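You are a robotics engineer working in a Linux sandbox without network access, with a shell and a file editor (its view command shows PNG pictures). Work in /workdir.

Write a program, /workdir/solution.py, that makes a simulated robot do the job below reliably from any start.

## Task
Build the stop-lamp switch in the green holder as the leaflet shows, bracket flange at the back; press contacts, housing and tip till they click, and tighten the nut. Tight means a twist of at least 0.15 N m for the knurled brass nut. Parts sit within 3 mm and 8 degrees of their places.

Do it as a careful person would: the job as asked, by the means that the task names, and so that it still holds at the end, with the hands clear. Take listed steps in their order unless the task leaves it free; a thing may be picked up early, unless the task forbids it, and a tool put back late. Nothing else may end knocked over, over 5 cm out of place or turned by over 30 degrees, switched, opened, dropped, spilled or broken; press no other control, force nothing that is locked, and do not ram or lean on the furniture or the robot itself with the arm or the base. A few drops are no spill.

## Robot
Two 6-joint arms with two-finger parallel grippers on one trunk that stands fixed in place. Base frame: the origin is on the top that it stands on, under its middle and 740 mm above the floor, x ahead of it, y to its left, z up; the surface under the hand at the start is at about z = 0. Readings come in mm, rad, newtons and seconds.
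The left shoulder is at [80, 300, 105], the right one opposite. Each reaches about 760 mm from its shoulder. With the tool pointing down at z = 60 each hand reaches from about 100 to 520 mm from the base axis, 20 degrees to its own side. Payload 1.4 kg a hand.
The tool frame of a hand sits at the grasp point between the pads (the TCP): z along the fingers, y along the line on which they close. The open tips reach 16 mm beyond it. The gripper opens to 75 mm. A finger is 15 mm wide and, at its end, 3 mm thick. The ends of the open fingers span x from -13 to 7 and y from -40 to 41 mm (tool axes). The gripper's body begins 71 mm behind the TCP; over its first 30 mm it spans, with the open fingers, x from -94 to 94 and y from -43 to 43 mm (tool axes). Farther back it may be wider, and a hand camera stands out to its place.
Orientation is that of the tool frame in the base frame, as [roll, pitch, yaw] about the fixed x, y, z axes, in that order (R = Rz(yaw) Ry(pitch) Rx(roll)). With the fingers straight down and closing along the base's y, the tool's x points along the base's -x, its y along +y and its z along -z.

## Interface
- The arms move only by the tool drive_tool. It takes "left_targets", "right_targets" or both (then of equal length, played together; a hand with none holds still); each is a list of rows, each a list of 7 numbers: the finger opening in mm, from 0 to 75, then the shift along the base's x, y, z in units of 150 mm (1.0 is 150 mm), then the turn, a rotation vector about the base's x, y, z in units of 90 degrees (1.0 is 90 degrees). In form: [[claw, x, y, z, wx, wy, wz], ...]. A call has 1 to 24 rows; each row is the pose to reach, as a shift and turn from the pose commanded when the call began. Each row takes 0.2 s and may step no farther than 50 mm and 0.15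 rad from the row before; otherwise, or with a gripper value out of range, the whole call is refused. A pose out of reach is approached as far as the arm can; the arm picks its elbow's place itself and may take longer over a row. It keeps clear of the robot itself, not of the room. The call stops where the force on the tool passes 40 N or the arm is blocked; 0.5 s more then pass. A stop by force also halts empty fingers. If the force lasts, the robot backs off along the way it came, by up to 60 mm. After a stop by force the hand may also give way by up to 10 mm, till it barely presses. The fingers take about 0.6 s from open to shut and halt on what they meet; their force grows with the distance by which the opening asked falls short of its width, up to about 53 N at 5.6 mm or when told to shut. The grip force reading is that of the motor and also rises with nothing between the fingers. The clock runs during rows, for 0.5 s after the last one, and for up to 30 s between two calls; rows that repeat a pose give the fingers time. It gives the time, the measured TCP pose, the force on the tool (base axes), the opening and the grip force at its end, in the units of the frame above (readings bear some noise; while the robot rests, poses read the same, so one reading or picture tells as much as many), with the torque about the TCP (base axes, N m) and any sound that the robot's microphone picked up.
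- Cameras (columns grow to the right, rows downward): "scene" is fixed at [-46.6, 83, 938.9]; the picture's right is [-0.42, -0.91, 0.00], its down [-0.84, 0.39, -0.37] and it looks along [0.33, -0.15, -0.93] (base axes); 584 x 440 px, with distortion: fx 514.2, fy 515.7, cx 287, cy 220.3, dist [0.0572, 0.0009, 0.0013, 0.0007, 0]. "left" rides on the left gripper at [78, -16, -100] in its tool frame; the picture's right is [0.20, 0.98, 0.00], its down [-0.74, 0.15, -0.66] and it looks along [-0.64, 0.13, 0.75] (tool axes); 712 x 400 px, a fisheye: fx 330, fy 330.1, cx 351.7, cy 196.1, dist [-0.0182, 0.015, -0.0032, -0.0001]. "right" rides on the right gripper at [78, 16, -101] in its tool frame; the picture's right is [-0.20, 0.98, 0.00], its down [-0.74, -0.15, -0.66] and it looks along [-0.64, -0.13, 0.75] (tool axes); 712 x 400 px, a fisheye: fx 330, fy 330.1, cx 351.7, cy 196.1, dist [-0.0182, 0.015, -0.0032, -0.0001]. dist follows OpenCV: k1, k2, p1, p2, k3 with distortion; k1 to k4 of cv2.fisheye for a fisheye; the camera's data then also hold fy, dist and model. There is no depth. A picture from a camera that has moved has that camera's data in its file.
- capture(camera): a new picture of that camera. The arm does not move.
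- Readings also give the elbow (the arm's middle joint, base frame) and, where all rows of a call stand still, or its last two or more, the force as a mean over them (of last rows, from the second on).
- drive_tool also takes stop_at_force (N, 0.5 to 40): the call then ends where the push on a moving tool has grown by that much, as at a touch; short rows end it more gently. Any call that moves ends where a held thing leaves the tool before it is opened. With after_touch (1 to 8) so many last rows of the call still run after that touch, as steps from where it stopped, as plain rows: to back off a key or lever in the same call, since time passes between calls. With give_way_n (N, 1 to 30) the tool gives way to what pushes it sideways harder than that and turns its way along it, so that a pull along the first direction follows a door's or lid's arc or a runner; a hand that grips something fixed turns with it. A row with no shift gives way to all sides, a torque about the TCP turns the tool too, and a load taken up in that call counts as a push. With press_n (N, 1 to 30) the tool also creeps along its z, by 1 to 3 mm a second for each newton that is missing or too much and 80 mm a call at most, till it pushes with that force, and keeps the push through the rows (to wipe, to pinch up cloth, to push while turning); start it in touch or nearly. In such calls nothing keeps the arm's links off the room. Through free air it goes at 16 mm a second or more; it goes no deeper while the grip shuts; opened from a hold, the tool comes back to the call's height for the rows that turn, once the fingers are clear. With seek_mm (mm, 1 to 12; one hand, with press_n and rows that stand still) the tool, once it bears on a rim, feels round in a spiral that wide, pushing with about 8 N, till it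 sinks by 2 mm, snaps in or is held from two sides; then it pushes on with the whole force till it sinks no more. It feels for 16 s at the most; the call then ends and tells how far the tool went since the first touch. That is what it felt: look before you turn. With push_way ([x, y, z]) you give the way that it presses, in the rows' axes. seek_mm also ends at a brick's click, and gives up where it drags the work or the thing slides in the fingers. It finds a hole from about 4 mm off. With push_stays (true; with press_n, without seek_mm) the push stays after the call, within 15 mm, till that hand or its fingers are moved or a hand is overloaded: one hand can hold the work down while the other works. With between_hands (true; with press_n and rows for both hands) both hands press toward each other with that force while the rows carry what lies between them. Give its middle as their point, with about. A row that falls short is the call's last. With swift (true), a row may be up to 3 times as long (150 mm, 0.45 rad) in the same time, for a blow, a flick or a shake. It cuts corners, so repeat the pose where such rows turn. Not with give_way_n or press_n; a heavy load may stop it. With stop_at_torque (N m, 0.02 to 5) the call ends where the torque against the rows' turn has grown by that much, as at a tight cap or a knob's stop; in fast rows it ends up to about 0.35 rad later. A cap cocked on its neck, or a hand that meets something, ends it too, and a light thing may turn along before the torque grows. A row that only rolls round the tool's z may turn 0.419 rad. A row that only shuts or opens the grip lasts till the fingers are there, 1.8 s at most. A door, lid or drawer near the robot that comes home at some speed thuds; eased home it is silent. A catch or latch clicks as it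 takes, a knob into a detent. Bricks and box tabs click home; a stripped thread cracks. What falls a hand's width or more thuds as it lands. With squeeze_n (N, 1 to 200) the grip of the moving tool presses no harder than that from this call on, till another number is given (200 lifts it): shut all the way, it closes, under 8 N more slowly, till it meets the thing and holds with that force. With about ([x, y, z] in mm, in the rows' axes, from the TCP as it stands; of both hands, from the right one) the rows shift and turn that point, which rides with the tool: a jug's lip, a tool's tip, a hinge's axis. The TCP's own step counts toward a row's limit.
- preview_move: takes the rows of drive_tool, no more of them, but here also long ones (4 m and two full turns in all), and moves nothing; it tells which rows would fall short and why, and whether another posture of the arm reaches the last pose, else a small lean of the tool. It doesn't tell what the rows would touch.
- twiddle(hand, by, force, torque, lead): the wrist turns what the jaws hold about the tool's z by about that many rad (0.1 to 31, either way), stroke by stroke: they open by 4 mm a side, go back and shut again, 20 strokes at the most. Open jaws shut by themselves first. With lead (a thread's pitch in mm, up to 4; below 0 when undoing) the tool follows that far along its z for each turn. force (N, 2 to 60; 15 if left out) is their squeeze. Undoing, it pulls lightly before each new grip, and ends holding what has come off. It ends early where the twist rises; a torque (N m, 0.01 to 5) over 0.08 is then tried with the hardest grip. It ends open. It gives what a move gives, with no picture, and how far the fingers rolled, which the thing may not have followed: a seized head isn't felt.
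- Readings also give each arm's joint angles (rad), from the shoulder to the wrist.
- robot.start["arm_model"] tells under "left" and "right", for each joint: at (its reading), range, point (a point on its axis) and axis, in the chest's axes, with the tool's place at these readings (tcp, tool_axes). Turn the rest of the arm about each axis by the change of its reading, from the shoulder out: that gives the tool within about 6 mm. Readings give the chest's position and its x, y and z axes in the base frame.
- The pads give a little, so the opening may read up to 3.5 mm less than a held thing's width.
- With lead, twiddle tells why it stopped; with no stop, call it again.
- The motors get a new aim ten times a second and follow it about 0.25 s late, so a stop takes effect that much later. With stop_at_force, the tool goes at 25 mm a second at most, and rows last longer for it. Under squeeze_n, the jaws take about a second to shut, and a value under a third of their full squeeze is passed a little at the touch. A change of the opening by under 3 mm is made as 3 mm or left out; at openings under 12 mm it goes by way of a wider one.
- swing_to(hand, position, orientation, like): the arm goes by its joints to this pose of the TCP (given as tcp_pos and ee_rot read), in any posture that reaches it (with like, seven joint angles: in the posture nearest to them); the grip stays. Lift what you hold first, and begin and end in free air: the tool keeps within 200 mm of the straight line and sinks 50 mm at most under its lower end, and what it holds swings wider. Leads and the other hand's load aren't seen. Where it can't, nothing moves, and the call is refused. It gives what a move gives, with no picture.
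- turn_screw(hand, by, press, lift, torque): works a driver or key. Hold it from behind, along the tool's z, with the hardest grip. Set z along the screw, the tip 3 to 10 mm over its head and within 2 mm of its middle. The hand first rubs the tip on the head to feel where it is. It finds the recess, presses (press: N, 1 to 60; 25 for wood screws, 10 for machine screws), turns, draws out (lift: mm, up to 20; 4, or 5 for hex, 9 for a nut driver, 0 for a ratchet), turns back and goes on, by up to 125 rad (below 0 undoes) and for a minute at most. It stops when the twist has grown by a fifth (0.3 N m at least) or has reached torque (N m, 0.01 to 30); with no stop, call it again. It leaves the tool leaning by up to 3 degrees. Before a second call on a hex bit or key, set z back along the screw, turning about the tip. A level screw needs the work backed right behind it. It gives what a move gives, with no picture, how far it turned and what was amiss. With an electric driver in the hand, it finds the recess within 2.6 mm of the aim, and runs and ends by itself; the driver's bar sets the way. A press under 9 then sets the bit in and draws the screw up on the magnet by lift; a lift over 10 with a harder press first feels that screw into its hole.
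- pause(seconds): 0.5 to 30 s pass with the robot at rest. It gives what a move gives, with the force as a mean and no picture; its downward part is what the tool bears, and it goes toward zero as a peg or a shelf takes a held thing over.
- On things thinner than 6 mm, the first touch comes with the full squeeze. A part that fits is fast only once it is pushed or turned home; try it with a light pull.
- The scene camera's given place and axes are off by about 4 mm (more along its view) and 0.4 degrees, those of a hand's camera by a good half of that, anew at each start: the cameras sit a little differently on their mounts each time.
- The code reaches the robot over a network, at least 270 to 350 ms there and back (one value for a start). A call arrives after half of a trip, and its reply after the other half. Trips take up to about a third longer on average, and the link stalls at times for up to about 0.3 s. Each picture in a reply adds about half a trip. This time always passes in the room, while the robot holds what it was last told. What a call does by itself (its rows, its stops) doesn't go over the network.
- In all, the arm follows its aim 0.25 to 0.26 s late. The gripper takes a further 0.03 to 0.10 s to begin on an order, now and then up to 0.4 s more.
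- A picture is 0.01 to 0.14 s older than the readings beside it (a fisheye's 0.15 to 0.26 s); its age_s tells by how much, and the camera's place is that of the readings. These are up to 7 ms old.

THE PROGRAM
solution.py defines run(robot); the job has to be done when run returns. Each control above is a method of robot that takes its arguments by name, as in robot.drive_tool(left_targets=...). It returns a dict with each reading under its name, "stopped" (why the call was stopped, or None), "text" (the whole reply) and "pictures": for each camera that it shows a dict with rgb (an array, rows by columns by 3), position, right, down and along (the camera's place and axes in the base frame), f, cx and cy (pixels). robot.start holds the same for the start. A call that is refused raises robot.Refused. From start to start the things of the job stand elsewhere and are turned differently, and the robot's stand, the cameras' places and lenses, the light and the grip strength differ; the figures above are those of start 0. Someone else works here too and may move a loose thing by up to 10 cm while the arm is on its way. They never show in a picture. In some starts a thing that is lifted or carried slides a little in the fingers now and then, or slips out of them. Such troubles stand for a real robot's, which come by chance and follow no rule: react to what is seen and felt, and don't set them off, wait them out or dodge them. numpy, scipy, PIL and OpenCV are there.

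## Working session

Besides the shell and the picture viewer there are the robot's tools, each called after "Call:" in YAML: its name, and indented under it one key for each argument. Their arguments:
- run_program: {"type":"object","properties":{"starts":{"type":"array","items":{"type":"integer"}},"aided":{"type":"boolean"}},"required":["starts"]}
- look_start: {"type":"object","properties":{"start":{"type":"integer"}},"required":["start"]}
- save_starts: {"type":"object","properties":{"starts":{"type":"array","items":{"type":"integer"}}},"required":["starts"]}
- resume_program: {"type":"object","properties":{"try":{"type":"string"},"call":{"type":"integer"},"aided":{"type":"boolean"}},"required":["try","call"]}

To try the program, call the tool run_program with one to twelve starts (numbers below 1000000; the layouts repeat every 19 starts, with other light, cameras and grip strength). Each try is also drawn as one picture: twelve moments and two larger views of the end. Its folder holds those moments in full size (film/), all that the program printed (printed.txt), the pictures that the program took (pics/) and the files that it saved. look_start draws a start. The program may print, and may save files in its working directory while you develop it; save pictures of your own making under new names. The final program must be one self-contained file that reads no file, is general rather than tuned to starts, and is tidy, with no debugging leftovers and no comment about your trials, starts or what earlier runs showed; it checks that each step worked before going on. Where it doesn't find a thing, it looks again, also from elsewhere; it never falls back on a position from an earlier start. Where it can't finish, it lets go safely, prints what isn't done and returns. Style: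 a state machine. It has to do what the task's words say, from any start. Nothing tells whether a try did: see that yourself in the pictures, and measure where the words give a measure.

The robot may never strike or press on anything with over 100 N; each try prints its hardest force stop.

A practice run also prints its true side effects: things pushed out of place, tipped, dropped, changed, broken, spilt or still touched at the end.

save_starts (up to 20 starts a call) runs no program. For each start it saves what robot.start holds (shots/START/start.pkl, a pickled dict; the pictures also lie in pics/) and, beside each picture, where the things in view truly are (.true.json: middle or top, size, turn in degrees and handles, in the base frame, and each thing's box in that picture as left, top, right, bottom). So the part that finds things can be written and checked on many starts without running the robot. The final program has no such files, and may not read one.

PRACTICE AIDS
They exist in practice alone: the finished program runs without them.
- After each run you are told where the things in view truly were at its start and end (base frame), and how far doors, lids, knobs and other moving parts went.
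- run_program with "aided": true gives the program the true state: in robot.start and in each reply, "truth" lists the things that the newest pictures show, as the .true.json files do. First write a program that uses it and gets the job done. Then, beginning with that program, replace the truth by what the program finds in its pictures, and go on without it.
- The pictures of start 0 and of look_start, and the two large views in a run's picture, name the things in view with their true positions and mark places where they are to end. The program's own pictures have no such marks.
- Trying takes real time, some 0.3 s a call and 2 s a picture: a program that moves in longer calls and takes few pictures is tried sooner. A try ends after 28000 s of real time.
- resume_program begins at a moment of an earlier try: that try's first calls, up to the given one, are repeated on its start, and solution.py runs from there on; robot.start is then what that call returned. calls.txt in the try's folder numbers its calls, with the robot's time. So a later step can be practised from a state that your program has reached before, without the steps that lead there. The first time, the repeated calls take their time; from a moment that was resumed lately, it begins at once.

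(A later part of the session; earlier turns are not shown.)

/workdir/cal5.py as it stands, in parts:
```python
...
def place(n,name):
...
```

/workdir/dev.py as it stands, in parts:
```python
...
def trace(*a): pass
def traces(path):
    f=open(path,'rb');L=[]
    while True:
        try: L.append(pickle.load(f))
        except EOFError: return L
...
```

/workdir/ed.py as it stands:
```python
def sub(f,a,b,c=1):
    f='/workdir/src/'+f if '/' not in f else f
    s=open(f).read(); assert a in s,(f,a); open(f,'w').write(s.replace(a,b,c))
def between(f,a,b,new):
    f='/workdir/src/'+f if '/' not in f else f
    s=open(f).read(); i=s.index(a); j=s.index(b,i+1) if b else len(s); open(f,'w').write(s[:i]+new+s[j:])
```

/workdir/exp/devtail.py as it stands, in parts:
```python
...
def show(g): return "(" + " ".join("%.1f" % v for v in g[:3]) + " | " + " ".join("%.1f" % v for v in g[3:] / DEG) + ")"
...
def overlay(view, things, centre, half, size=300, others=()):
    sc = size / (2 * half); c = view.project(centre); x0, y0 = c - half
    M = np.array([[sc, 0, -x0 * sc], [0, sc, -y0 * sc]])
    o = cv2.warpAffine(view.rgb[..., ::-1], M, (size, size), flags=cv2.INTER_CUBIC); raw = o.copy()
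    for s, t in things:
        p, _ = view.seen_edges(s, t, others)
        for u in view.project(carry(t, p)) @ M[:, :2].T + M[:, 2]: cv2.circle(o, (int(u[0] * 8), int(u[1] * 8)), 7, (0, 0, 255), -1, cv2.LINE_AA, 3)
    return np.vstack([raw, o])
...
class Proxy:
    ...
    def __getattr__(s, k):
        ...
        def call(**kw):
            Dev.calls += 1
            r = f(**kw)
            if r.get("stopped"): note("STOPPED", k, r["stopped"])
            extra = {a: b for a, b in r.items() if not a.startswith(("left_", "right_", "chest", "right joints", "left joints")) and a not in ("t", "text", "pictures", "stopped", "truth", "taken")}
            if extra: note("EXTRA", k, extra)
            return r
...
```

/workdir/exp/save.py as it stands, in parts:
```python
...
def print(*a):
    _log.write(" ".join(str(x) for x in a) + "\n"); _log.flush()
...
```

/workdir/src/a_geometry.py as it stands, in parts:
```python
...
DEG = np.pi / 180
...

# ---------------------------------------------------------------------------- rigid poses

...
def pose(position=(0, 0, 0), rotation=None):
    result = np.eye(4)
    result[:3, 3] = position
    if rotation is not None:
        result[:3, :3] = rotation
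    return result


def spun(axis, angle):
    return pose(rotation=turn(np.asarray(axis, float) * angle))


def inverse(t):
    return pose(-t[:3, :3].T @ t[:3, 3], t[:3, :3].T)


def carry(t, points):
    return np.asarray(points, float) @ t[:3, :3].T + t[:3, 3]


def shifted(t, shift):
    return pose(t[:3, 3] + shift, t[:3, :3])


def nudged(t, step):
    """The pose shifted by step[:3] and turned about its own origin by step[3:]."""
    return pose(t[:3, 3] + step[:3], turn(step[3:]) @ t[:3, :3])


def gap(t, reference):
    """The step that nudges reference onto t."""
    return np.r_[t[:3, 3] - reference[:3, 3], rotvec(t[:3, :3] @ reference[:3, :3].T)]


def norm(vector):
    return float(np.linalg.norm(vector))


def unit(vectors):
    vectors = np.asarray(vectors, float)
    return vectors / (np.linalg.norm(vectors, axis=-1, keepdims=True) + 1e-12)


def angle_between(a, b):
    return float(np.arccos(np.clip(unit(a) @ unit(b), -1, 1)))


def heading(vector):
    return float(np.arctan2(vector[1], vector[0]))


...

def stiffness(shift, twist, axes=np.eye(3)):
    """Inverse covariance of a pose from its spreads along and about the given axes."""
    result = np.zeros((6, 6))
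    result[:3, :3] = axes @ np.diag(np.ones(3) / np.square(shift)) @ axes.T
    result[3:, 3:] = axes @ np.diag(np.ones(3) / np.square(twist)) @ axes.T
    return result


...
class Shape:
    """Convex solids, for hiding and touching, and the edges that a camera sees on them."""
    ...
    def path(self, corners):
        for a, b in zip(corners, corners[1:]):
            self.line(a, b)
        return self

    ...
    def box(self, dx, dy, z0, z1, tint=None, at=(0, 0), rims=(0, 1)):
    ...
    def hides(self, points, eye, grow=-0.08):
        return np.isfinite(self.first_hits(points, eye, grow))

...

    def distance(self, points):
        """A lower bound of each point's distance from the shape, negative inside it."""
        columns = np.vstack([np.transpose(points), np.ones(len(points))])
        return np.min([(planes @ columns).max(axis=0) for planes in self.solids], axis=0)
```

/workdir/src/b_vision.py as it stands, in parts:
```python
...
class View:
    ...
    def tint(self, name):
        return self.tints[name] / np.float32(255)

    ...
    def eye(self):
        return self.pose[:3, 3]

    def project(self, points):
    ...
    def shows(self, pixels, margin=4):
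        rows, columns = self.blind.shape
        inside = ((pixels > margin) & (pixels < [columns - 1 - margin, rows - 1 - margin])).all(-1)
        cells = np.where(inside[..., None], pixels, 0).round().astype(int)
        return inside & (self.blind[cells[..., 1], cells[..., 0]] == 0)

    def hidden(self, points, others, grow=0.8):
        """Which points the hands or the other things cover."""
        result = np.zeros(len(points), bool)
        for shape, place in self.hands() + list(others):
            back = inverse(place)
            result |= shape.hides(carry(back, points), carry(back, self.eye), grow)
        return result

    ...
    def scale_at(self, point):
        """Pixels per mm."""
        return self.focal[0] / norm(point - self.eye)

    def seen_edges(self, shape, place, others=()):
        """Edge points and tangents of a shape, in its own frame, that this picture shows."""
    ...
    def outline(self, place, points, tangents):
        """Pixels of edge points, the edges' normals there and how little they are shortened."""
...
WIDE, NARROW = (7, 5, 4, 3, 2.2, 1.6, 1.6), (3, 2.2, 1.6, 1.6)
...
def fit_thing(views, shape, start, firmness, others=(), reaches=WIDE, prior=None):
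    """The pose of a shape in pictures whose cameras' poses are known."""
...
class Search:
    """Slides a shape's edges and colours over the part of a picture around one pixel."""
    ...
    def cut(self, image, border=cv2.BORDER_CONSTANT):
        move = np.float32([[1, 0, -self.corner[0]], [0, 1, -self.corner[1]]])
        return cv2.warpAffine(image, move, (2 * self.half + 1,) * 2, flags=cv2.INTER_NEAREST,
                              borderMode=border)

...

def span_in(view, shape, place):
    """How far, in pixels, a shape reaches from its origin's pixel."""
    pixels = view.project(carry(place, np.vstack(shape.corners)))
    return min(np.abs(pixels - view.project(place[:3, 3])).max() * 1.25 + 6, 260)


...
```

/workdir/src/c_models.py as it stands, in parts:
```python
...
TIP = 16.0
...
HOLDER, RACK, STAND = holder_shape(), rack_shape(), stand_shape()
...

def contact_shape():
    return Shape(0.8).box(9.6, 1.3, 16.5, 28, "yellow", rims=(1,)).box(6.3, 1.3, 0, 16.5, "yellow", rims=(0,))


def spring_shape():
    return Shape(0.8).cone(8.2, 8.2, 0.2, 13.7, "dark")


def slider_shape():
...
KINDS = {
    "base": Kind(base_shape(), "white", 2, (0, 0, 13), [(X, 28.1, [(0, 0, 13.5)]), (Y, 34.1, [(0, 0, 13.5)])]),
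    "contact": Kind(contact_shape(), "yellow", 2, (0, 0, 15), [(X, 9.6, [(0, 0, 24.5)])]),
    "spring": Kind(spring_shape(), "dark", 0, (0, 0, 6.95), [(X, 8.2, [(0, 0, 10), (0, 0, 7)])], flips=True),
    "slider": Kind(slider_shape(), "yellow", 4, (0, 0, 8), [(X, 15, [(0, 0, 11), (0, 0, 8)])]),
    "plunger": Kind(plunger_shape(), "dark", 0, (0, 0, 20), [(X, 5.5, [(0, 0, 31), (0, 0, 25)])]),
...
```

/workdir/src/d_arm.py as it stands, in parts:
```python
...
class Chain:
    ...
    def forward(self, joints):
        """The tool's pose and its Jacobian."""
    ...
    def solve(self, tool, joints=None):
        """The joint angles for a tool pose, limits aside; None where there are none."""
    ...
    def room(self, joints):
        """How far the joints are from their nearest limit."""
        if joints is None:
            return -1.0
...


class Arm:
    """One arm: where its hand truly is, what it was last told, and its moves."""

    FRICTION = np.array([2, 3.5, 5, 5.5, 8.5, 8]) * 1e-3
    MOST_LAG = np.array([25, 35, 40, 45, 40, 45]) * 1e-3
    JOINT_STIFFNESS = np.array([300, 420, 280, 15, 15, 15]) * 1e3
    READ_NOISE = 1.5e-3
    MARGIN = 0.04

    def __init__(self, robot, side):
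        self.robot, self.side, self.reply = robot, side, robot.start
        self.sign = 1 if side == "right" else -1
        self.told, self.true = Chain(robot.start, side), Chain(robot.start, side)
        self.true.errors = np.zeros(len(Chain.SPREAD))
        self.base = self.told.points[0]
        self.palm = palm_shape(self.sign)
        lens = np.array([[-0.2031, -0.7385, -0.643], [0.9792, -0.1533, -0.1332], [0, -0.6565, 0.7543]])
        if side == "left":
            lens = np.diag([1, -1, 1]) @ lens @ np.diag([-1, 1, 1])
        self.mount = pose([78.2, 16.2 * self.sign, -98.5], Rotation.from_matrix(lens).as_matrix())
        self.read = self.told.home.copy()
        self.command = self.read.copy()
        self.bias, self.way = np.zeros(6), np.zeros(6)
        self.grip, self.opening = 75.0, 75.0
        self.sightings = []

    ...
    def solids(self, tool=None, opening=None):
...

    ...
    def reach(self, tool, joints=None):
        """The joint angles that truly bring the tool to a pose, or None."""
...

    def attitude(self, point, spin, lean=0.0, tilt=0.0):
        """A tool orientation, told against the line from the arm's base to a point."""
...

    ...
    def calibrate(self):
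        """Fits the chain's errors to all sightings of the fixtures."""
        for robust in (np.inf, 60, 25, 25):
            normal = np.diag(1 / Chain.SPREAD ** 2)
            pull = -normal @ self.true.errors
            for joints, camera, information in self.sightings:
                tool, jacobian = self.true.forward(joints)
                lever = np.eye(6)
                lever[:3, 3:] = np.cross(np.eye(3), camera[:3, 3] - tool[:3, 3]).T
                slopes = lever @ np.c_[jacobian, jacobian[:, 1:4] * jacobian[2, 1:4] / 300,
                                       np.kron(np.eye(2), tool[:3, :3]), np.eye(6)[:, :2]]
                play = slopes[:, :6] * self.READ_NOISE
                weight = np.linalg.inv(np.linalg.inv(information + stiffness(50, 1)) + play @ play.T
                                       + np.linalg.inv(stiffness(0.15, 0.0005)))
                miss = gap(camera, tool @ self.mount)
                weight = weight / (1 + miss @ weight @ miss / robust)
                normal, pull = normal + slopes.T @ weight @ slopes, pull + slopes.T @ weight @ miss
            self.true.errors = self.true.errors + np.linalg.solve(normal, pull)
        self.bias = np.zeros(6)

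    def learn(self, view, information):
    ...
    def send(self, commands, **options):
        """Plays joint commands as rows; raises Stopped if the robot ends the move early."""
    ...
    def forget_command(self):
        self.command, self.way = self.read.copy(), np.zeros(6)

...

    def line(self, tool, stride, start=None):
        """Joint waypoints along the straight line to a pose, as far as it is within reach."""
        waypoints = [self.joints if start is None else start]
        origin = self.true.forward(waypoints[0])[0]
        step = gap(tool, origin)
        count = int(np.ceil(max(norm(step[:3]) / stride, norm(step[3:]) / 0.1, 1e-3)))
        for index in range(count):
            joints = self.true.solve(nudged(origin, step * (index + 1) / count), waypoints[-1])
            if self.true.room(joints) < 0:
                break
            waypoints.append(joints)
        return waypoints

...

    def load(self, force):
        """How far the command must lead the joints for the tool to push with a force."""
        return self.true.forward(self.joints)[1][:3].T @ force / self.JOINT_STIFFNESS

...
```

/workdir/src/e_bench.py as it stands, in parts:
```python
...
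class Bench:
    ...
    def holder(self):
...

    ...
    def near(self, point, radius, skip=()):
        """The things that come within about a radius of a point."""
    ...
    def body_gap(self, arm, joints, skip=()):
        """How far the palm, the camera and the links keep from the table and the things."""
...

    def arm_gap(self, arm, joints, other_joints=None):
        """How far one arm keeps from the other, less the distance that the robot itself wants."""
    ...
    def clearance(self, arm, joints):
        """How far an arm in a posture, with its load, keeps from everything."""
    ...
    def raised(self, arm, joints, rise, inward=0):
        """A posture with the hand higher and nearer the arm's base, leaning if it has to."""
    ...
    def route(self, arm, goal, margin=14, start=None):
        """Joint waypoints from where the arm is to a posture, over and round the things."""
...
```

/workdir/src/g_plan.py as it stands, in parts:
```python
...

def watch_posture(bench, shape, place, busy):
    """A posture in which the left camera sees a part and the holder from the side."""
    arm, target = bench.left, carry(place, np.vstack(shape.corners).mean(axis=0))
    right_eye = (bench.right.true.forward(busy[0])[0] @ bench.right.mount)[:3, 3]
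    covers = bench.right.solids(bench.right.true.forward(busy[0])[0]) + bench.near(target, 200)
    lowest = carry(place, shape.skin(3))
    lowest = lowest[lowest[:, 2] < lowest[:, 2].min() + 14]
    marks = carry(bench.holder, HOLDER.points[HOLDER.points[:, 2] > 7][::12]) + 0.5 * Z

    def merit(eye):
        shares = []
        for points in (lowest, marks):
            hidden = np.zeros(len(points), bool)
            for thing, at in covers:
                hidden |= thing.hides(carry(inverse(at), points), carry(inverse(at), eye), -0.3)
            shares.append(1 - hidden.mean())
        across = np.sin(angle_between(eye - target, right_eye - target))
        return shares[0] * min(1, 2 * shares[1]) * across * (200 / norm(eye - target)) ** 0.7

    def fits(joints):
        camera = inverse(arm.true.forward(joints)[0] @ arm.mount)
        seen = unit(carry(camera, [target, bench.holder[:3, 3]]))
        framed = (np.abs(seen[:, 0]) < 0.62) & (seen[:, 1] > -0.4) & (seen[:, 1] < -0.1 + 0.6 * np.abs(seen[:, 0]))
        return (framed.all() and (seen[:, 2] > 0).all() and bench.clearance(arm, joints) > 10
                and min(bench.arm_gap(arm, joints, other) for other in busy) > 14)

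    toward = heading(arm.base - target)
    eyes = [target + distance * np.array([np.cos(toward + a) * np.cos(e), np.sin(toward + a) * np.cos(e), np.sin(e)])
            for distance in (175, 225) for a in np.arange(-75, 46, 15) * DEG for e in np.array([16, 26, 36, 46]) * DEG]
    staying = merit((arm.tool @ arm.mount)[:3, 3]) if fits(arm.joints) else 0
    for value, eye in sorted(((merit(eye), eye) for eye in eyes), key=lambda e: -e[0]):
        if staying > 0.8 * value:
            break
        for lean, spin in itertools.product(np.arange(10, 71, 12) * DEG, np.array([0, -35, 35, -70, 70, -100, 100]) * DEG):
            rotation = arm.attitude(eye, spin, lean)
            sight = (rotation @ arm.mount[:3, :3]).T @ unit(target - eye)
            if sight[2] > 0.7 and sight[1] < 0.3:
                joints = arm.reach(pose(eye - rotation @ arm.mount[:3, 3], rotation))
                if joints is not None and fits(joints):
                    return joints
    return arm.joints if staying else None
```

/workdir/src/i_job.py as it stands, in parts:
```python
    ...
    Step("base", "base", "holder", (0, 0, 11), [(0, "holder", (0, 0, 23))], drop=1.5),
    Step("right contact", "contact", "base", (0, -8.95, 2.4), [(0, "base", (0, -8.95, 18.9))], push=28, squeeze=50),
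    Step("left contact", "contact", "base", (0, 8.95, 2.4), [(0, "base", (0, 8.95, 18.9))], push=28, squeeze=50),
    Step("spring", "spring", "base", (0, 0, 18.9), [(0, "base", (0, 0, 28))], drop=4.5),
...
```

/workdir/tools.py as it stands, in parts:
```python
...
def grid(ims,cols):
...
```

View /workdir/v/a.png

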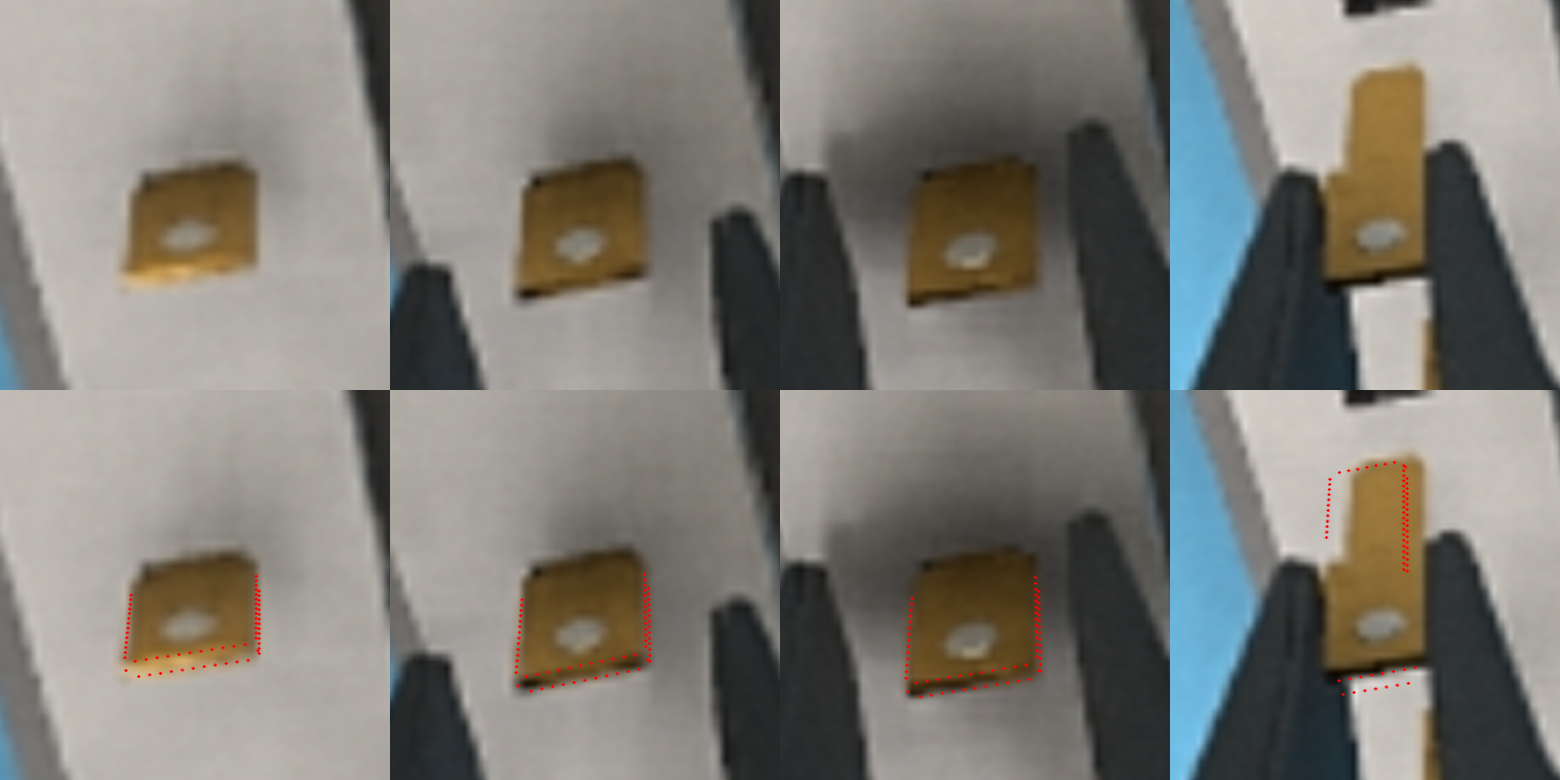

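```bash
cd /workdir && cat > t4.py <<'E'
from dev import *
d=load('runs/007_start0/ck/0068_base_survey.pkl'); job=d['job']
th=load('runs/007_start0/ck/0068_base_find.pkl')['job'].bench.things
ims=[]
for n in ('right contact','left contact'):
  T=th[n][1];c=carry(T,[0,0,22])
  for sg in (1,-1):
    vs=sorted([v for v in job.views if not v.hidden(c[None],()).any() and v.shows(v.project(c[None])).all()],key=lambda v:-sg*unit(v.eye-c)[1]*v.scale_at(c))[:2]
    for v in vs:
        o=overlay(v,[],c,14*v.scale_at(c),size=300)[:300];cv2.putText(o,n[0]+str(unit(v.eye-c).round(1)),(3,15),0,.5,(0,0,255),1);ims.append(o)
cv2.imwrite('v/a.png',grid(ims,4))
E
python3 t4.py
```

```text
(no output)
```

View /workdir/v/a.png

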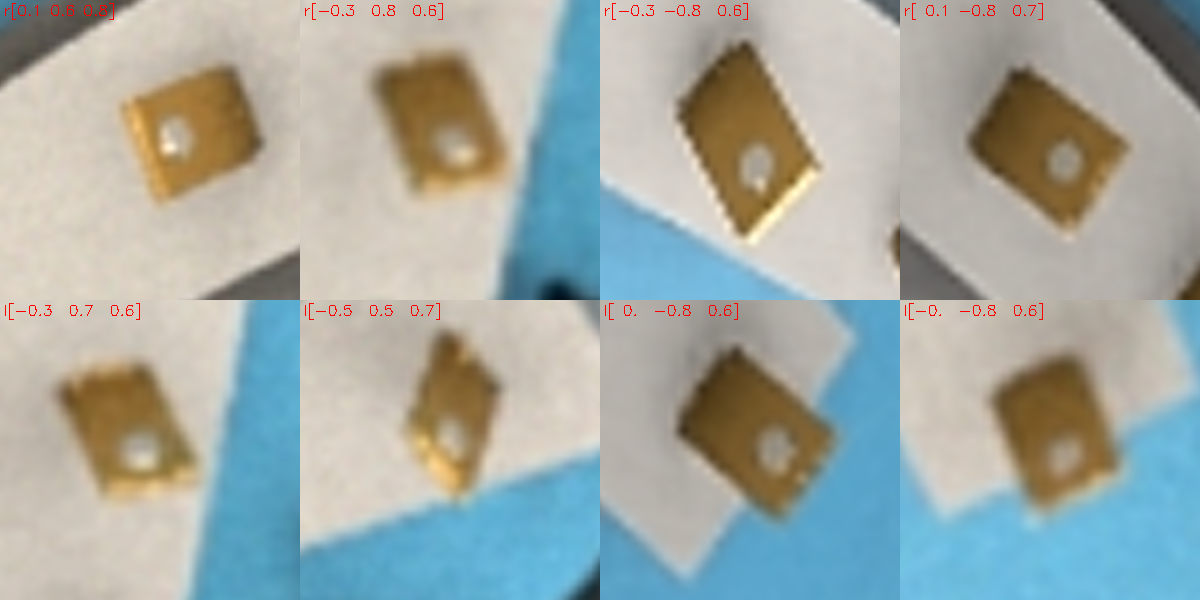

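```bash
cd /workdir && cp -r src bak/src_02 && cat > p.py <<'E'
from ed import *
between('a_geometry.py','def stiffness(','# ------','''def stiffness(shift, twist, axes=np.eye(3), pivot=(0, 0, 0)):
    """Inverse covariance of a pose from its spreads along and about axes through a pivot beside it."""
    result, lever = np.zeros((6, 6)), np.eye(6)
    result[:3, :3] = axes @ np.diag(np.ones(3) / np.square(shift)) @ axes.T
    result[3:, 3:] = axes @ np.diag(np.ones(3) / np.square(twist)) @ axes.T
    lever[:3, 3:] = np.cross(np.eye(3), pivot).T
    return lever.T @ result @ lever


''')
sub('b_vision.py','''def span_in(view''','''class Probe:
    """Scores many small changes of a thing's pose against one picture at once."""

    def __init__(self, view, kind, place, others, reach):
        self.view, self.origin = view, place[:3, 3]
        search = Search(view, view.project(self.origin), reach * view.scale_at(self.origin),
                        span_in(view, kind.shape, place))
        points, tangents = view.seen_edges(kind.shape, place, others)
        points, tangents = points[::1 + len(points) // 110], tangents[::1 + len(points) // 110]
        _, normals, length = view.outline(place, points, tangents)
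        layers = np.round(np.arctan2(normals[:, 1], normals[:, 0]) / np.pi * Search.BINS).astype(int) % Search.BINS
        inner = np.vstack([0.8 * skin + 0.2 * skin.mean(axis=0) for skin in kind.shape.coloured(kind.tint)])
        inner = inner[view.shows(view.project(carry(place, inner))) & ~view.hidden(carry(place, inner), others, 2)]
        inner = inner[::1 + len(inner) // 50]
        self.levers = np.vstack([points, inner]) @ place[:3, :3].T
        self.layers = np.r_[layers, np.full(len(inner), Search.BINS)]
        self.weights = np.r_[length / (length.sum() + 8), np.full(len(inner), 0.4 / (len(inner) + 8))]
        self.corner, self.count = search.corner, len(points)
        self.sharp = np.array(search.maps + [search.cut(view.tint(kind.tint))])
        self.soft = np.array([cv2.GaussianBlur(image, (0, 0), 1.5) for image in self.sharp])

    def scores(self, steps, soft=False):
        moved = self.levers @ Rotation.from_rotvec(-steps[:, 3:]).as_matrix() + steps[:, None, :3] + self.origin
        cells = (self.view.project(moved) - self.corner).round().astype(int).clip(0, self.sharp.shape[1] - 1)
        return (self.soft if soft else self.sharp)[self.layers, cells[..., 1], cells[..., 0]] @ self.weights


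def hunt(views, kind, prior, firmness, others=()):
    """The fit of a thing that may be well off its prior pose: many poses are drawn, the best refined."""
    spread, random = np.linalg.cholesky(np.linalg.inv(firmness)), np.random.default_rng(1)
    probes = [Probe(view, kind, prior, others, 3 * np.abs(spread[:3]).max() + 3) for view in views]
    draws = np.vstack([np.zeros(6), 1.2 * random.normal(size=(2400, 6))])
    for width in (0.5, 0.25, 0.12, 0):
        scores = sum(probe.scores(draws @ spread.T, width > 0.2) for probe in probes)
        best = draws[np.argsort(0.004 * np.square(draws).sum(axis=1) - scores)[:24]]
        draws = np.vstack([best, np.repeat(best, 40, axis=0) + width * random.normal(size=(960, 6))])
    fits = [fit_thing(views, kind.shape, start, firmness, others, NARROW, prior)
            for start in (prior, nudged(prior, spread @ best[0]))]
    fit = max(fits, key=lambda f: f.agreement - 0.004 * gap(f.pose, prior) @ firmness @ gap(f.pose, prior))
    fit.colour = colour_share(views, kind, fit.pose, others)
    return fit


def colour_share(views, kind, place, others):
    """How much of what the pictures show of a thing at a pose has the thing's colour."""
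    inner = carry(place, np.vstack([0.8 * skin + 0.2 * skin.mean(axis=0) for skin in kind.shape.coloured(kind.tint)]))
    values = []
    for view in views:
        pixels = view.project(inner)
        pixels = pixels[view.shows(pixels) & ~view.hidden(inner, others)].round().astype(int)
        values += list(view.tints[kind.tint][pixels[:, 1], pixels[:, 0]] / 255)
    return float(np.mean(values)) if values else 0.0


def span_in(view''')
sub('a_geometry.py','''    def distance(self, points):''','''    def coloured(self, tint):
        """For each solid of a colour, the points of the skin that lie on it."""
        skin = self.skin(norm(self.high - self.low) / 16)
        columns = np.vstack([skin.T, np.ones(len(skin))])
        return [skin[(planes @ columns).max(axis=0) < 0.01]
                for planes, own in zip(self.solids, self.tints) if own == tint]

    def distance(self, points):''')
between('c_models.py','def contact_shape','def spring_shape','''def contact_shape():
    shape = Shape(0.8).box(9.8, 1, 16, 28, "yellow").box(6.3, 1, 0, 16, "yellow", rims=(0,))
    for y in (-0.7, 0.7):
        shape.path([(1.6 * np.cos(a), y, 23.4 + 1.6 * np.sin(a)) for a in np.linspace(0, 2 * np.pi, 11)])
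    return shape


''')
sub('c_models.py','''[(X, 28.1, [(0, 0, 13.5)]), (Y, 34.1, [(0, 0, 13.5)])]''','''[(X, 24.1, [(0, 0, 17.9)]), (Y, 30.1, [(0, 0, 17.9)]),
                                                       (X, 28.1, [(0, 0, 13.5)]), (Y, 34.1, [(0, 0, 13.5)])]''')
sub('c_models.py','(X, 9.6, [(0, 0, 24.5)])','(X, 9.8, [(0, 0, 24.5)])')
E
python3 p.py && cat > t4.py <<'E'
from dev import *
ims=[]
for f,k in (('0093_base_take','base'),('0313_base_take','base'),('0329_base_insert','base'),('0367_rightcontact_take','contact')):
    d=load(f'runs/007_start0/snap/{f}.pkl');v=d['views'][0];S,T=d['part'];K=KINDS[k]
    tool=T@inverse(d['held']['right'][1])
    F=stiffness([1.2,.6,1.2],[.05,.08,.04],tool[:3,:3],carry(tool,12*Z)-T[:3,3])
    t=time.time();fit=hunt([v],K,T,F,[x for n,x in d['things'].items() if n in('rack','holder')]);print(f,round(fit.agreement,2),round(fit.colour,2),show(gap(inverse(tool)@fit.pose,inverse(tool)@T)),time.time()-t)
    c=carry(T,K.centre);ims.append(overlay(v,[(K.shape,fit.pose)],c,.55*K.size*v.scale_at(c),size=390))
cv2.imwrite('v/a.png',np.hstack(ims))
E
python3 t4.py
```

```text
0093_base_take 0.71 0.78 (-0.2 0.3 0.2 | -1.3 4.4 0.6) 0.12546157836914062
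0313_base_take 0.58 0.45 (0.8 -0.1 -0.6 | -0.8 -0.1 1.5) 0.09669780731201172
0329_base_insert 0.7 0.45 (0.0 -0.1 -0.0 | 0.4 0.0 0.2) 0.10146379470825195
0367_rightcontact_take 0.82 0.93 (-0.1 2.0 1.0 | -2.9 -0.9 0.3) 0.07549858093261719
```

View /workdir/v/a.png

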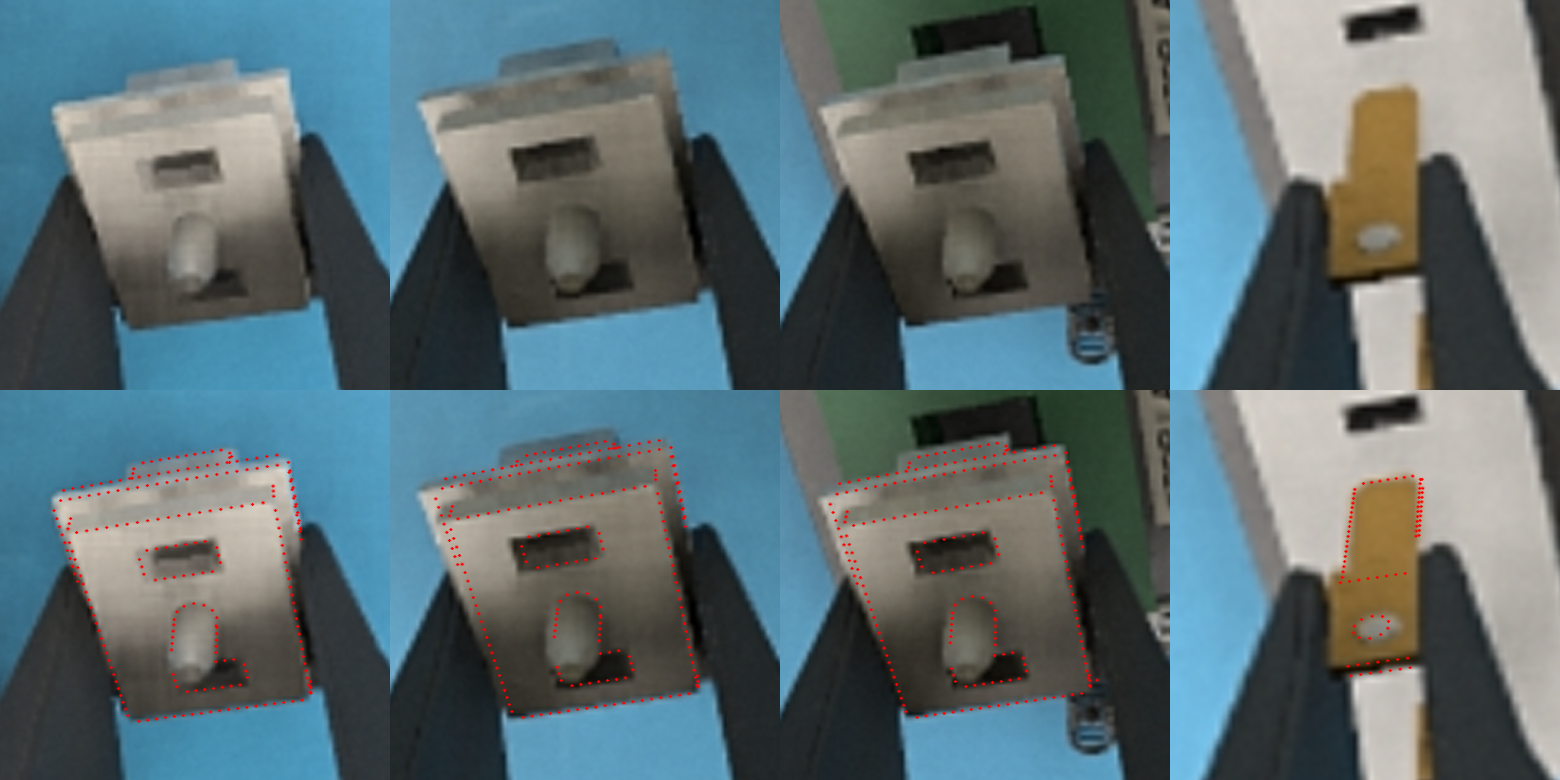

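```bash
cd /workdir && cat > t4.py <<'E'
from dev import *
A=[]
for f in glob.glob('runs/*/trace.pkl'):
    L=[t for t in traces(f) if t['side']=='right'];print(f,len(L))
    if '011' in f: continue
    for t in L:
        path=np.vstack([t['before'],t['batch']]);d=np.diff(path,axis=0)
        run=np.zeros(6)
        for j in range(6):
            s=0
            for x in d[::-1,j]:
                if abs(x)<1e-6: continue
                if s==0 or np.sign(x)==np.sign(s): s+=x
                else: break
            run[j]=s
        A.append((run,t['batch'][-1]-t['read']))
A=np.array(A)*1e3
for j in range(6):
    r,l=A[:,0,j],A[:,1,j];out=[]
    for lo,hi in ((-1e9,-25),(-25,-10),(-10,-3),(3,10),(10,25),(25,1e9)):
        m=(r>lo)&(r<=hi);out.append('%5.1f±%.1f(%d)'%(l[m].mean(),l[m].std(),m.sum()) if m.any() else '-')
    print(j,'  '.join(out))
E
python3 t4.py
```

```text
runs/008_start0/trace.pkl 91
runs/009_start0/trace.pkl 2
runs/011_start0/trace.pkl 8
runs/010_start0/trace.pkl 2
0  -2.7±0.0(1)   -0.6±1.6(9)   -0.6±1.8(16)    1.6±1.7(13)    0.3±1.2(6)   -1.6±1.2(3)
1  -4.2±4.7(5)   -1.6±3.2(7)   -2.2±3.3(15)    3.2±2.6(10)    6.4±2.7(11)    6.7±1.2(2)
2  -6.7±1.2(2)   -6.3±4.7(3)   -3.1±2.4(16)   -1.8±3.9(16)   -2.6±3.4(9)    2.3±4.4(4)
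3  -8.5±2.0(6)   -3.8±1.6(4)   -3.7±3.5(14)    5.2±2.8(13)    7.1±1.9(8)    8.7±1.7(2)
4 -12.2±0.0(1)   -7.0±2.1(8)   -3.3±4.7(17)    4.4±4.9(12)    5.4±2.0(10)    7.5±0.0(1)
5  -9.1±1.4(2)   -6.9±3.2(3)   -3.9±4.3(15)    3.9±4.1(16)    6.6±3.3(8)   14.2±2.0(3)
```

```bash
cd /workdir && cat > p.py <<'E'
from ed import *
sub('d_arm.py','[2, 3.5, 5, 5.5, 8.5, 8]','[1, 4, 2.5, 6.5, 7.5, 8]')
sub('d_arm.py','self.bias, self.way = np.zeros(6), np.zeros(6)','self.bias, self.way, self.jitter = np.zeros((3, 6))')
sub('d_arm.py','self.command, self.way = self.read.copy(), np.zeros(6)','self.command, self.way, self.jitter = self.read.copy(), np.zeros(6), np.zeros(6)')
sub('d_arm.py','''        self.bias = np.zeros(6)
        for a, b in zip([self.command]''','''        self.bias, self.jitter = np.zeros((2, 6))
        for a, b in zip([self.command]''')
between('d_arm.py','    def line(self','    def load(self','''    def line(self, tool, stride):
        """Joint waypoints along the straight line to a pose, as far as it is within reach."""
        waypoints = [self.joints - self.jitter]
        origin = self.true.forward(waypoints[0])[0]
        step = gap(tool, origin)
        count = int(np.ceil(max(norm(step[:3]) / stride, norm(step[3:]) / 0.1, 1e-3)))
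        for index in range(count):
            joints = self.true.solve(nudged(origin, step * (index + 1) / count), waypoints[-1])
            if self.true.room(joints) < 0:
                break
            waypoints.append(joints)
        return waypoints

    def glide(self, tool, trust=0.6, stride=4):
        """Goes straight to a pose near by, leading each joint across its friction where it turns.

        The arm jitters round its aim, so the next move makes up for only a share of the miss.
        """
        waypoints = self.line(tool, stride)
        rows, lead, mark = [], self.command - waypoints[0], waypoints[0]
        for joints in waypoints[1:]:
            moved = ((joints - mark) * self.way > 0) | (np.abs(joints - mark) > 0.2 * self.FRICTION)
            way = np.where(moved, np.sign(joints - mark), self.way)
            lead = lead + (way - self.way) * self.FRICTION
            self.way, mark = way, np.where(moved, joints, mark)
            rows.append(mark + lead)
        if rows:
            rows = self.spread(rows, 45)
            self.send(rows + [rows[-1]])
            self.jitter = (1 - trust) * (self.joints - mark)

    def miss(self, tool, point):
        """How far a point that rides with the tool is from where a tool pose would put it."""
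        return carry(tool, point) - carry(self.tool, point)

    def settle(self, tool, tolerance=0.7):
        """Goes to a pose again and again till the fingertips come to rest close to it."""
        for trust in (0.7, 0.5, 0.5, 0.4, 0.4, 0.4):
            if norm(self.miss(tool, TIP * Z)) < tolerance and norm(gap(tool, self.tool)[3:]) < 0.025:
                break
            self.glide(tool, trust)
            tolerance += 0.04

''')
between('g_plan.py','def watch_posture',None,'''def watch_posture(bench, shape, place, busy):
    """A posture in which the left camera sees a part and the holder from the side."""
    arm, target = bench.left, carry(place, np.vstack(shape.corners).mean(axis=0))
    right_tool = bench.right.true.forward(busy[0])[0]
    right_eye = carry(right_tool, bench.right.mount[:3, 3])
    covers = bench.right.solids(right_tool) + bench.near(target, 200)
    lowest = carry(place, shape.skin(3))
    lowest = lowest[lowest[:, 2] < lowest[:, 2].min() + 14]
    marks = carry(bench.holder, HOLDER.points[HOLDER.points[:, 2] > 7][::12]) + 0.5 * Z

    def merit(eye):
        shares = []
        for points in (lowest, marks):
            hidden = np.zeros(len(points), bool)
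            for thing, at in covers:
                hidden |= thing.hides(carry(inverse(at), points), carry(inverse(at), eye), -0.3)
            shares.append(1 - hidden.mean())
        across = np.sin(angle_between(eye - target, right_eye - target))
        return shares[0] * min(1, 2 * shares[1]) * across * (200 / norm(eye - target)) ** 0.7

    def framed(camera):
        seen = unit(carry(inverse(camera), [target, bench.holder[:3, 3] + 15 * Z]))
        aside = np.abs(seen[:, 0])
        return ((aside < 0.68) & (seen[:, 1] > -0.42) & (seen[:, 1] < np.minimum(0.3, 0.8 * aside - 0.08))
                & (seen[:, 2] > 0)).all()

    def free(joints):
        return all(bench.arm_gap(arm, joints, other) > 9 for other in busy) and bench.clearance(arm, joints) > 8

    toward = heading(arm.base - target)
    eyes = [target + distance * np.array([np.cos(toward + a) * np.cos(e), np.sin(toward + a) * np.cos(e), np.sin(e)])
            for distance in (200, 230, 260, 300) for a in np.arange(-40, 41, 13) * DEG
            for e in np.array([13, 21, 30, 40]) * DEG]
    camera = arm.tool @ arm.mount
    staying = merit(camera[:3, 3]) if framed(camera) and free(arm.joints) else 0
    for value, eye in sorted(((merit(eye), eye) for eye in eyes), key=lambda e: -e[0]):
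        if staying > 0.8 * value:
            break
        options = []
        for lean, spin in itertools.product(np.arange(2, 80, 9) * DEG, np.arange(-100, 101, 25) * DEG):
            rotation = arm.attitude(eye, spin, lean)
            tool = pose(eye - rotation @ arm.mount[:3, 3], rotation)
            tips = carry(tool, TIP * Z)
            if tips[2] > bench.ceiling + 12 and framed(tool @ arm.mount):
                options.append((-norm((tips - right_tool[:3, 3])[:2]) - 0.5 * norm(tips - right_eye), tool))
        for _, tool in sorted(options, key=lambda option: option[0])[:4]:
            joints = arm.reach(tool)
            if joints is not None and free(joints):
                return joints
    return arm.joints if staying else None
''')
E
python3 p.py && sed -i 's/"pictures", "stopped", "truth", "taken")}/"pictures", "stopped", "truth", "taken")}/' exp/devtail.py && cat > t4.py <<'E'
from dev import *
d=load('runs/007_start0/ck/0313_base_align.pkl'); job=d['job']; b=job.bench; hold=job.hold
R,L=b.right,b.left
for tw in (0,90,45,-45,135):
  for dz in (0,50):
    T=shifted(hold.place@spun(Z,tw*DEG)@hold.grip.pose,dz*Z)
    busy=[R.reach(shifted(T,l*Z)) for l in (hold.site.lift,0)]
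    if any(q is None for q in busy): print('x');continue
    R.read=busy[0]-R.bias
    t=time.time();q=watch_posture(b,job.step.kind.shape,shifted(hold.place,(hold.site.lift+dz)*Z),busy)
    if q is None: print(tw,dz,None,time.time()-t);continue
    e=(L.true.forward(q)[0]@L.mount)[:3,3]-hold.place[:3,3]-(dz+30)*Z
    print(tw,dz,q,'d%.0f az%.0f el%.0f'%(norm(e),heading(e)/DEG,np.arcsin(unit(e)[2])/DEG),round(time.time()-t,1),b.route(L,q) is not None)
E
python3 t4.py
```

```text
0 0 [ 1.17 -0.01  2.2  -0.    1.47 -0.05] d203 az149 el16 0.9 False
0 50 [ 1.32  0.01  2.1   0.56  1.7  -1.  ] d203 az123 el16 0.5 True
x
x
45 0 [ 0.68 -0.01  2.01  0.99  1.44  0.83] d266 az136 el32 0.7 True
45 50 [ 0.65 -0.12  2.14  0.69  1.29  0.86] d235 az136 el24 0.6 True
-45 0 [ 1.22 -0.03  2.29  0.1   1.72 -0.7 ] d203 az123 el16 0.5 False
-45 50 [ 1.32  0.01  2.1   0.56  1.7  -1.  ] d203 az123 el16 0.5 True
x
x
```

```bash
cd /workdir && cat > t4.py <<'E'
from dev import *
d=load('runs/007_start0/ck/0313_base_align.pkl'); job=d['job']; b=job.bench; hold=job.hold
R,L=b.right,b.left
T=hold.tool;busy=[R.reach(shifted(T,l*Z)) for l in (hold.site.lift,0)];R.read=busy[0]-R.bias
q=watch_posture(b,job.step.kind.shape,shifted(hold.place,(hold.site.lift)*Z),busy)
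def br(q):
    arm=L;tool=arm.true.forward(q)[0];pts=np.vstack([carry(p,s_.skin(7)) for s_,p in arm.solids(tool,14)[:2]])
    return tool[:3,3].round(),np.round((pts[:,2].min()-45,b.room(pts),b.body_gap(arm,q),b.arm_gap(arm,q)))
for s in np.linspace(0,1,11): print(*br(L.joints+s*(q-L.joints)))
for r in (20,50,100):
    t=b.raised(L,q,r);print(r,t,*br(t));t=b.raised(L,t,0,60);print(t,*(br(t) if t is not None else ()))
print(L.told.limits)
E
python3 t4.py
```

```text
[249. 372. 125.] [ 64.  60.  55. 274.]
[283. 345. 113.] [ 52.  60.  55. 245.]
[312. 310. 103.] [ 41.  46.  55. 208.]
[335. 267.  96.] [ 34.  39.  55. 159.]
[350. 218.  90.] [ 28.  50.  55. 107.]
[355. 163.  87.] [25. 60. 55. 44.]
[348. 107.  87.] [25. 60. 55. -2.]
[330.  50.  88.] [ 27.  51.  55. -32.]
[301.  -5.  91.] [ 31.  35.  50. -39.]
[260. -55.  97.] [ 37.  45.  55. -49.]
[208. -97. 104.] [45. 60. 55. 10.]
20 [ 1.17 -0.04  2.14  0.08  1.47 -0.05] [208. -97. 124.] [65. 60. 55.  8.]
[ 1.17 -0.28  2.34  0.12  1.46 -0.06] [187. -41. 124.] [65. 60. 55. 27.]
50 [ 1.17 -0.07  2.05  0.2   1.47 -0.05] [208. -97. 154.] [ 95.  60.  55. -11.]
[ 1.17 -0.31  2.24  0.25  1.46 -0.06] [187. -41. 154.] [95. 60. 55. 20.]
100 [ 1.17 -0.08  1.86  0.4   1.47 -0.05] [208. -97. 204.] [145.  60.  55. -40.]
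[ 1.17 -0.31  2.04  0.45  1.46 -0.06] [187. -41. 204.] [145.  60.  55.   5.]
[[-2.58  3.02]
 [-1.54  2.06]
 [ 0.03  3.05]
 [-1.54  1.54]
 [ 0.03  3.11]
 [-2.06  2.06]]
```

```bash
cd /workdir && cat > p.py <<'E'
from ed import *
sub('g_plan.py','''            if tips[2] > bench.ceiling + 12 and framed(tool @ arm.mount):
                options.append((-norm((tips - right_tool[:3, 3])[:2]) - 0.5 * norm(tips - right_eye), tool))''','''            if tips[2] > bench.ceiling + 12 and tips[1] > target[1] + 35 and framed(tool @ arm.mount):
                options.append((-norm((tips - right_tool[:3, 3])[:2]), tool))''')
sub('g_plan.py','''            if joints is not None and free(joints):''','''            if joints is not None and free(joints) and bench.route(arm, joints, 6) is not None:''')
E
python3 p.py; cat > t4.py <<'E'
from dev import *
d=load('runs/007_start0/ck/0313_base_align.pkl'); job=d['job']; b=job.bench; hold=job.hold
R,L=b.right,b.left
for tw in (0,180,45,-45,-90,-135):
  for dz in (0,50):
    T=shifted(hold.place@spun(Z,tw*DEG)@hold.grip.pose,dz*Z)
    busy=[R.reach(shifted(T,l*Z)) for l in (hold.site.lift,0)]
    if any(q is None for q in busy): print('x');continue
    R.read=busy[0]-R.bias
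    t=time.time();q=watch_posture(b,job.step.kind.shape,shifted(hold.place,(hold.site.lift+dz)*Z),busy)
    if q is None: print(tw,dz,None,time.time()-t);continue
    e=(L.true.forward(q)[0]@L.mount)[:3,3]-hold.place[:3,3]-(dz+30)*Z
    print(tw,dz,q,L.true.forward(q)[0][:3,3].round(),'d%.0f az%.0f el%.0f'%(norm(e),heading(e)/DEG,np.arcsin(unit(e)[2])/DEG),round(time.time()-t,1),b.route(L,q) is not None)
E
python3 t4.py
```

```text
0 0 [ 1.27 -0.28  2.43  0.21  1.76 -0.66] [210.   8.  88.] d263 az123 el16 1.4 True
0 50 [ 1.32  0.01  2.1   0.56  1.7  -1.  ] [203. -24.  77.] d203 az123 el16 1.3 True
x
x
45 0 [ 0.68 -0.01  2.01  0.99  1.44  0.83] [238.  84.  84.] d266 az136 el32 0.9 True
45 50 [ 0.57 -0.05  2.73 -0.59  1.03  1.48] [278.  13.  78.] d203 az136 el16 0.7 False
-45 0 [ 0.68 -0.14  2.32  0.18  1.33  0.24] [303.  38.  81.] d233 az123 el16 0.8 True
-45 50 [ 0.57 -0.05  2.73 -0.59  1.03  1.48] [278.  13.  78.] d203 az136 el16 0.7 True
-90 0 [ 0.68 -0.14  2.32  0.18  1.33  0.24] [303.  38.  81.] d233 az123 el16 0.5 True
-90 50 [ 0.62 -0.11  2.37  0.13  1.17  0.95] [282.  18.  82.] d203 az136 el16 0.4 True
-135 0 [ 0.57 -0.02  2.8  -0.86  0.96  1.11] [269.  14.  80.] d233 az136 el16 0.9 False
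-135 50 [ 0.62 -0.11  2.37  0.13  1.17  0.95] [282.  18.  82.] d203 az136 el16 0.5 True
```

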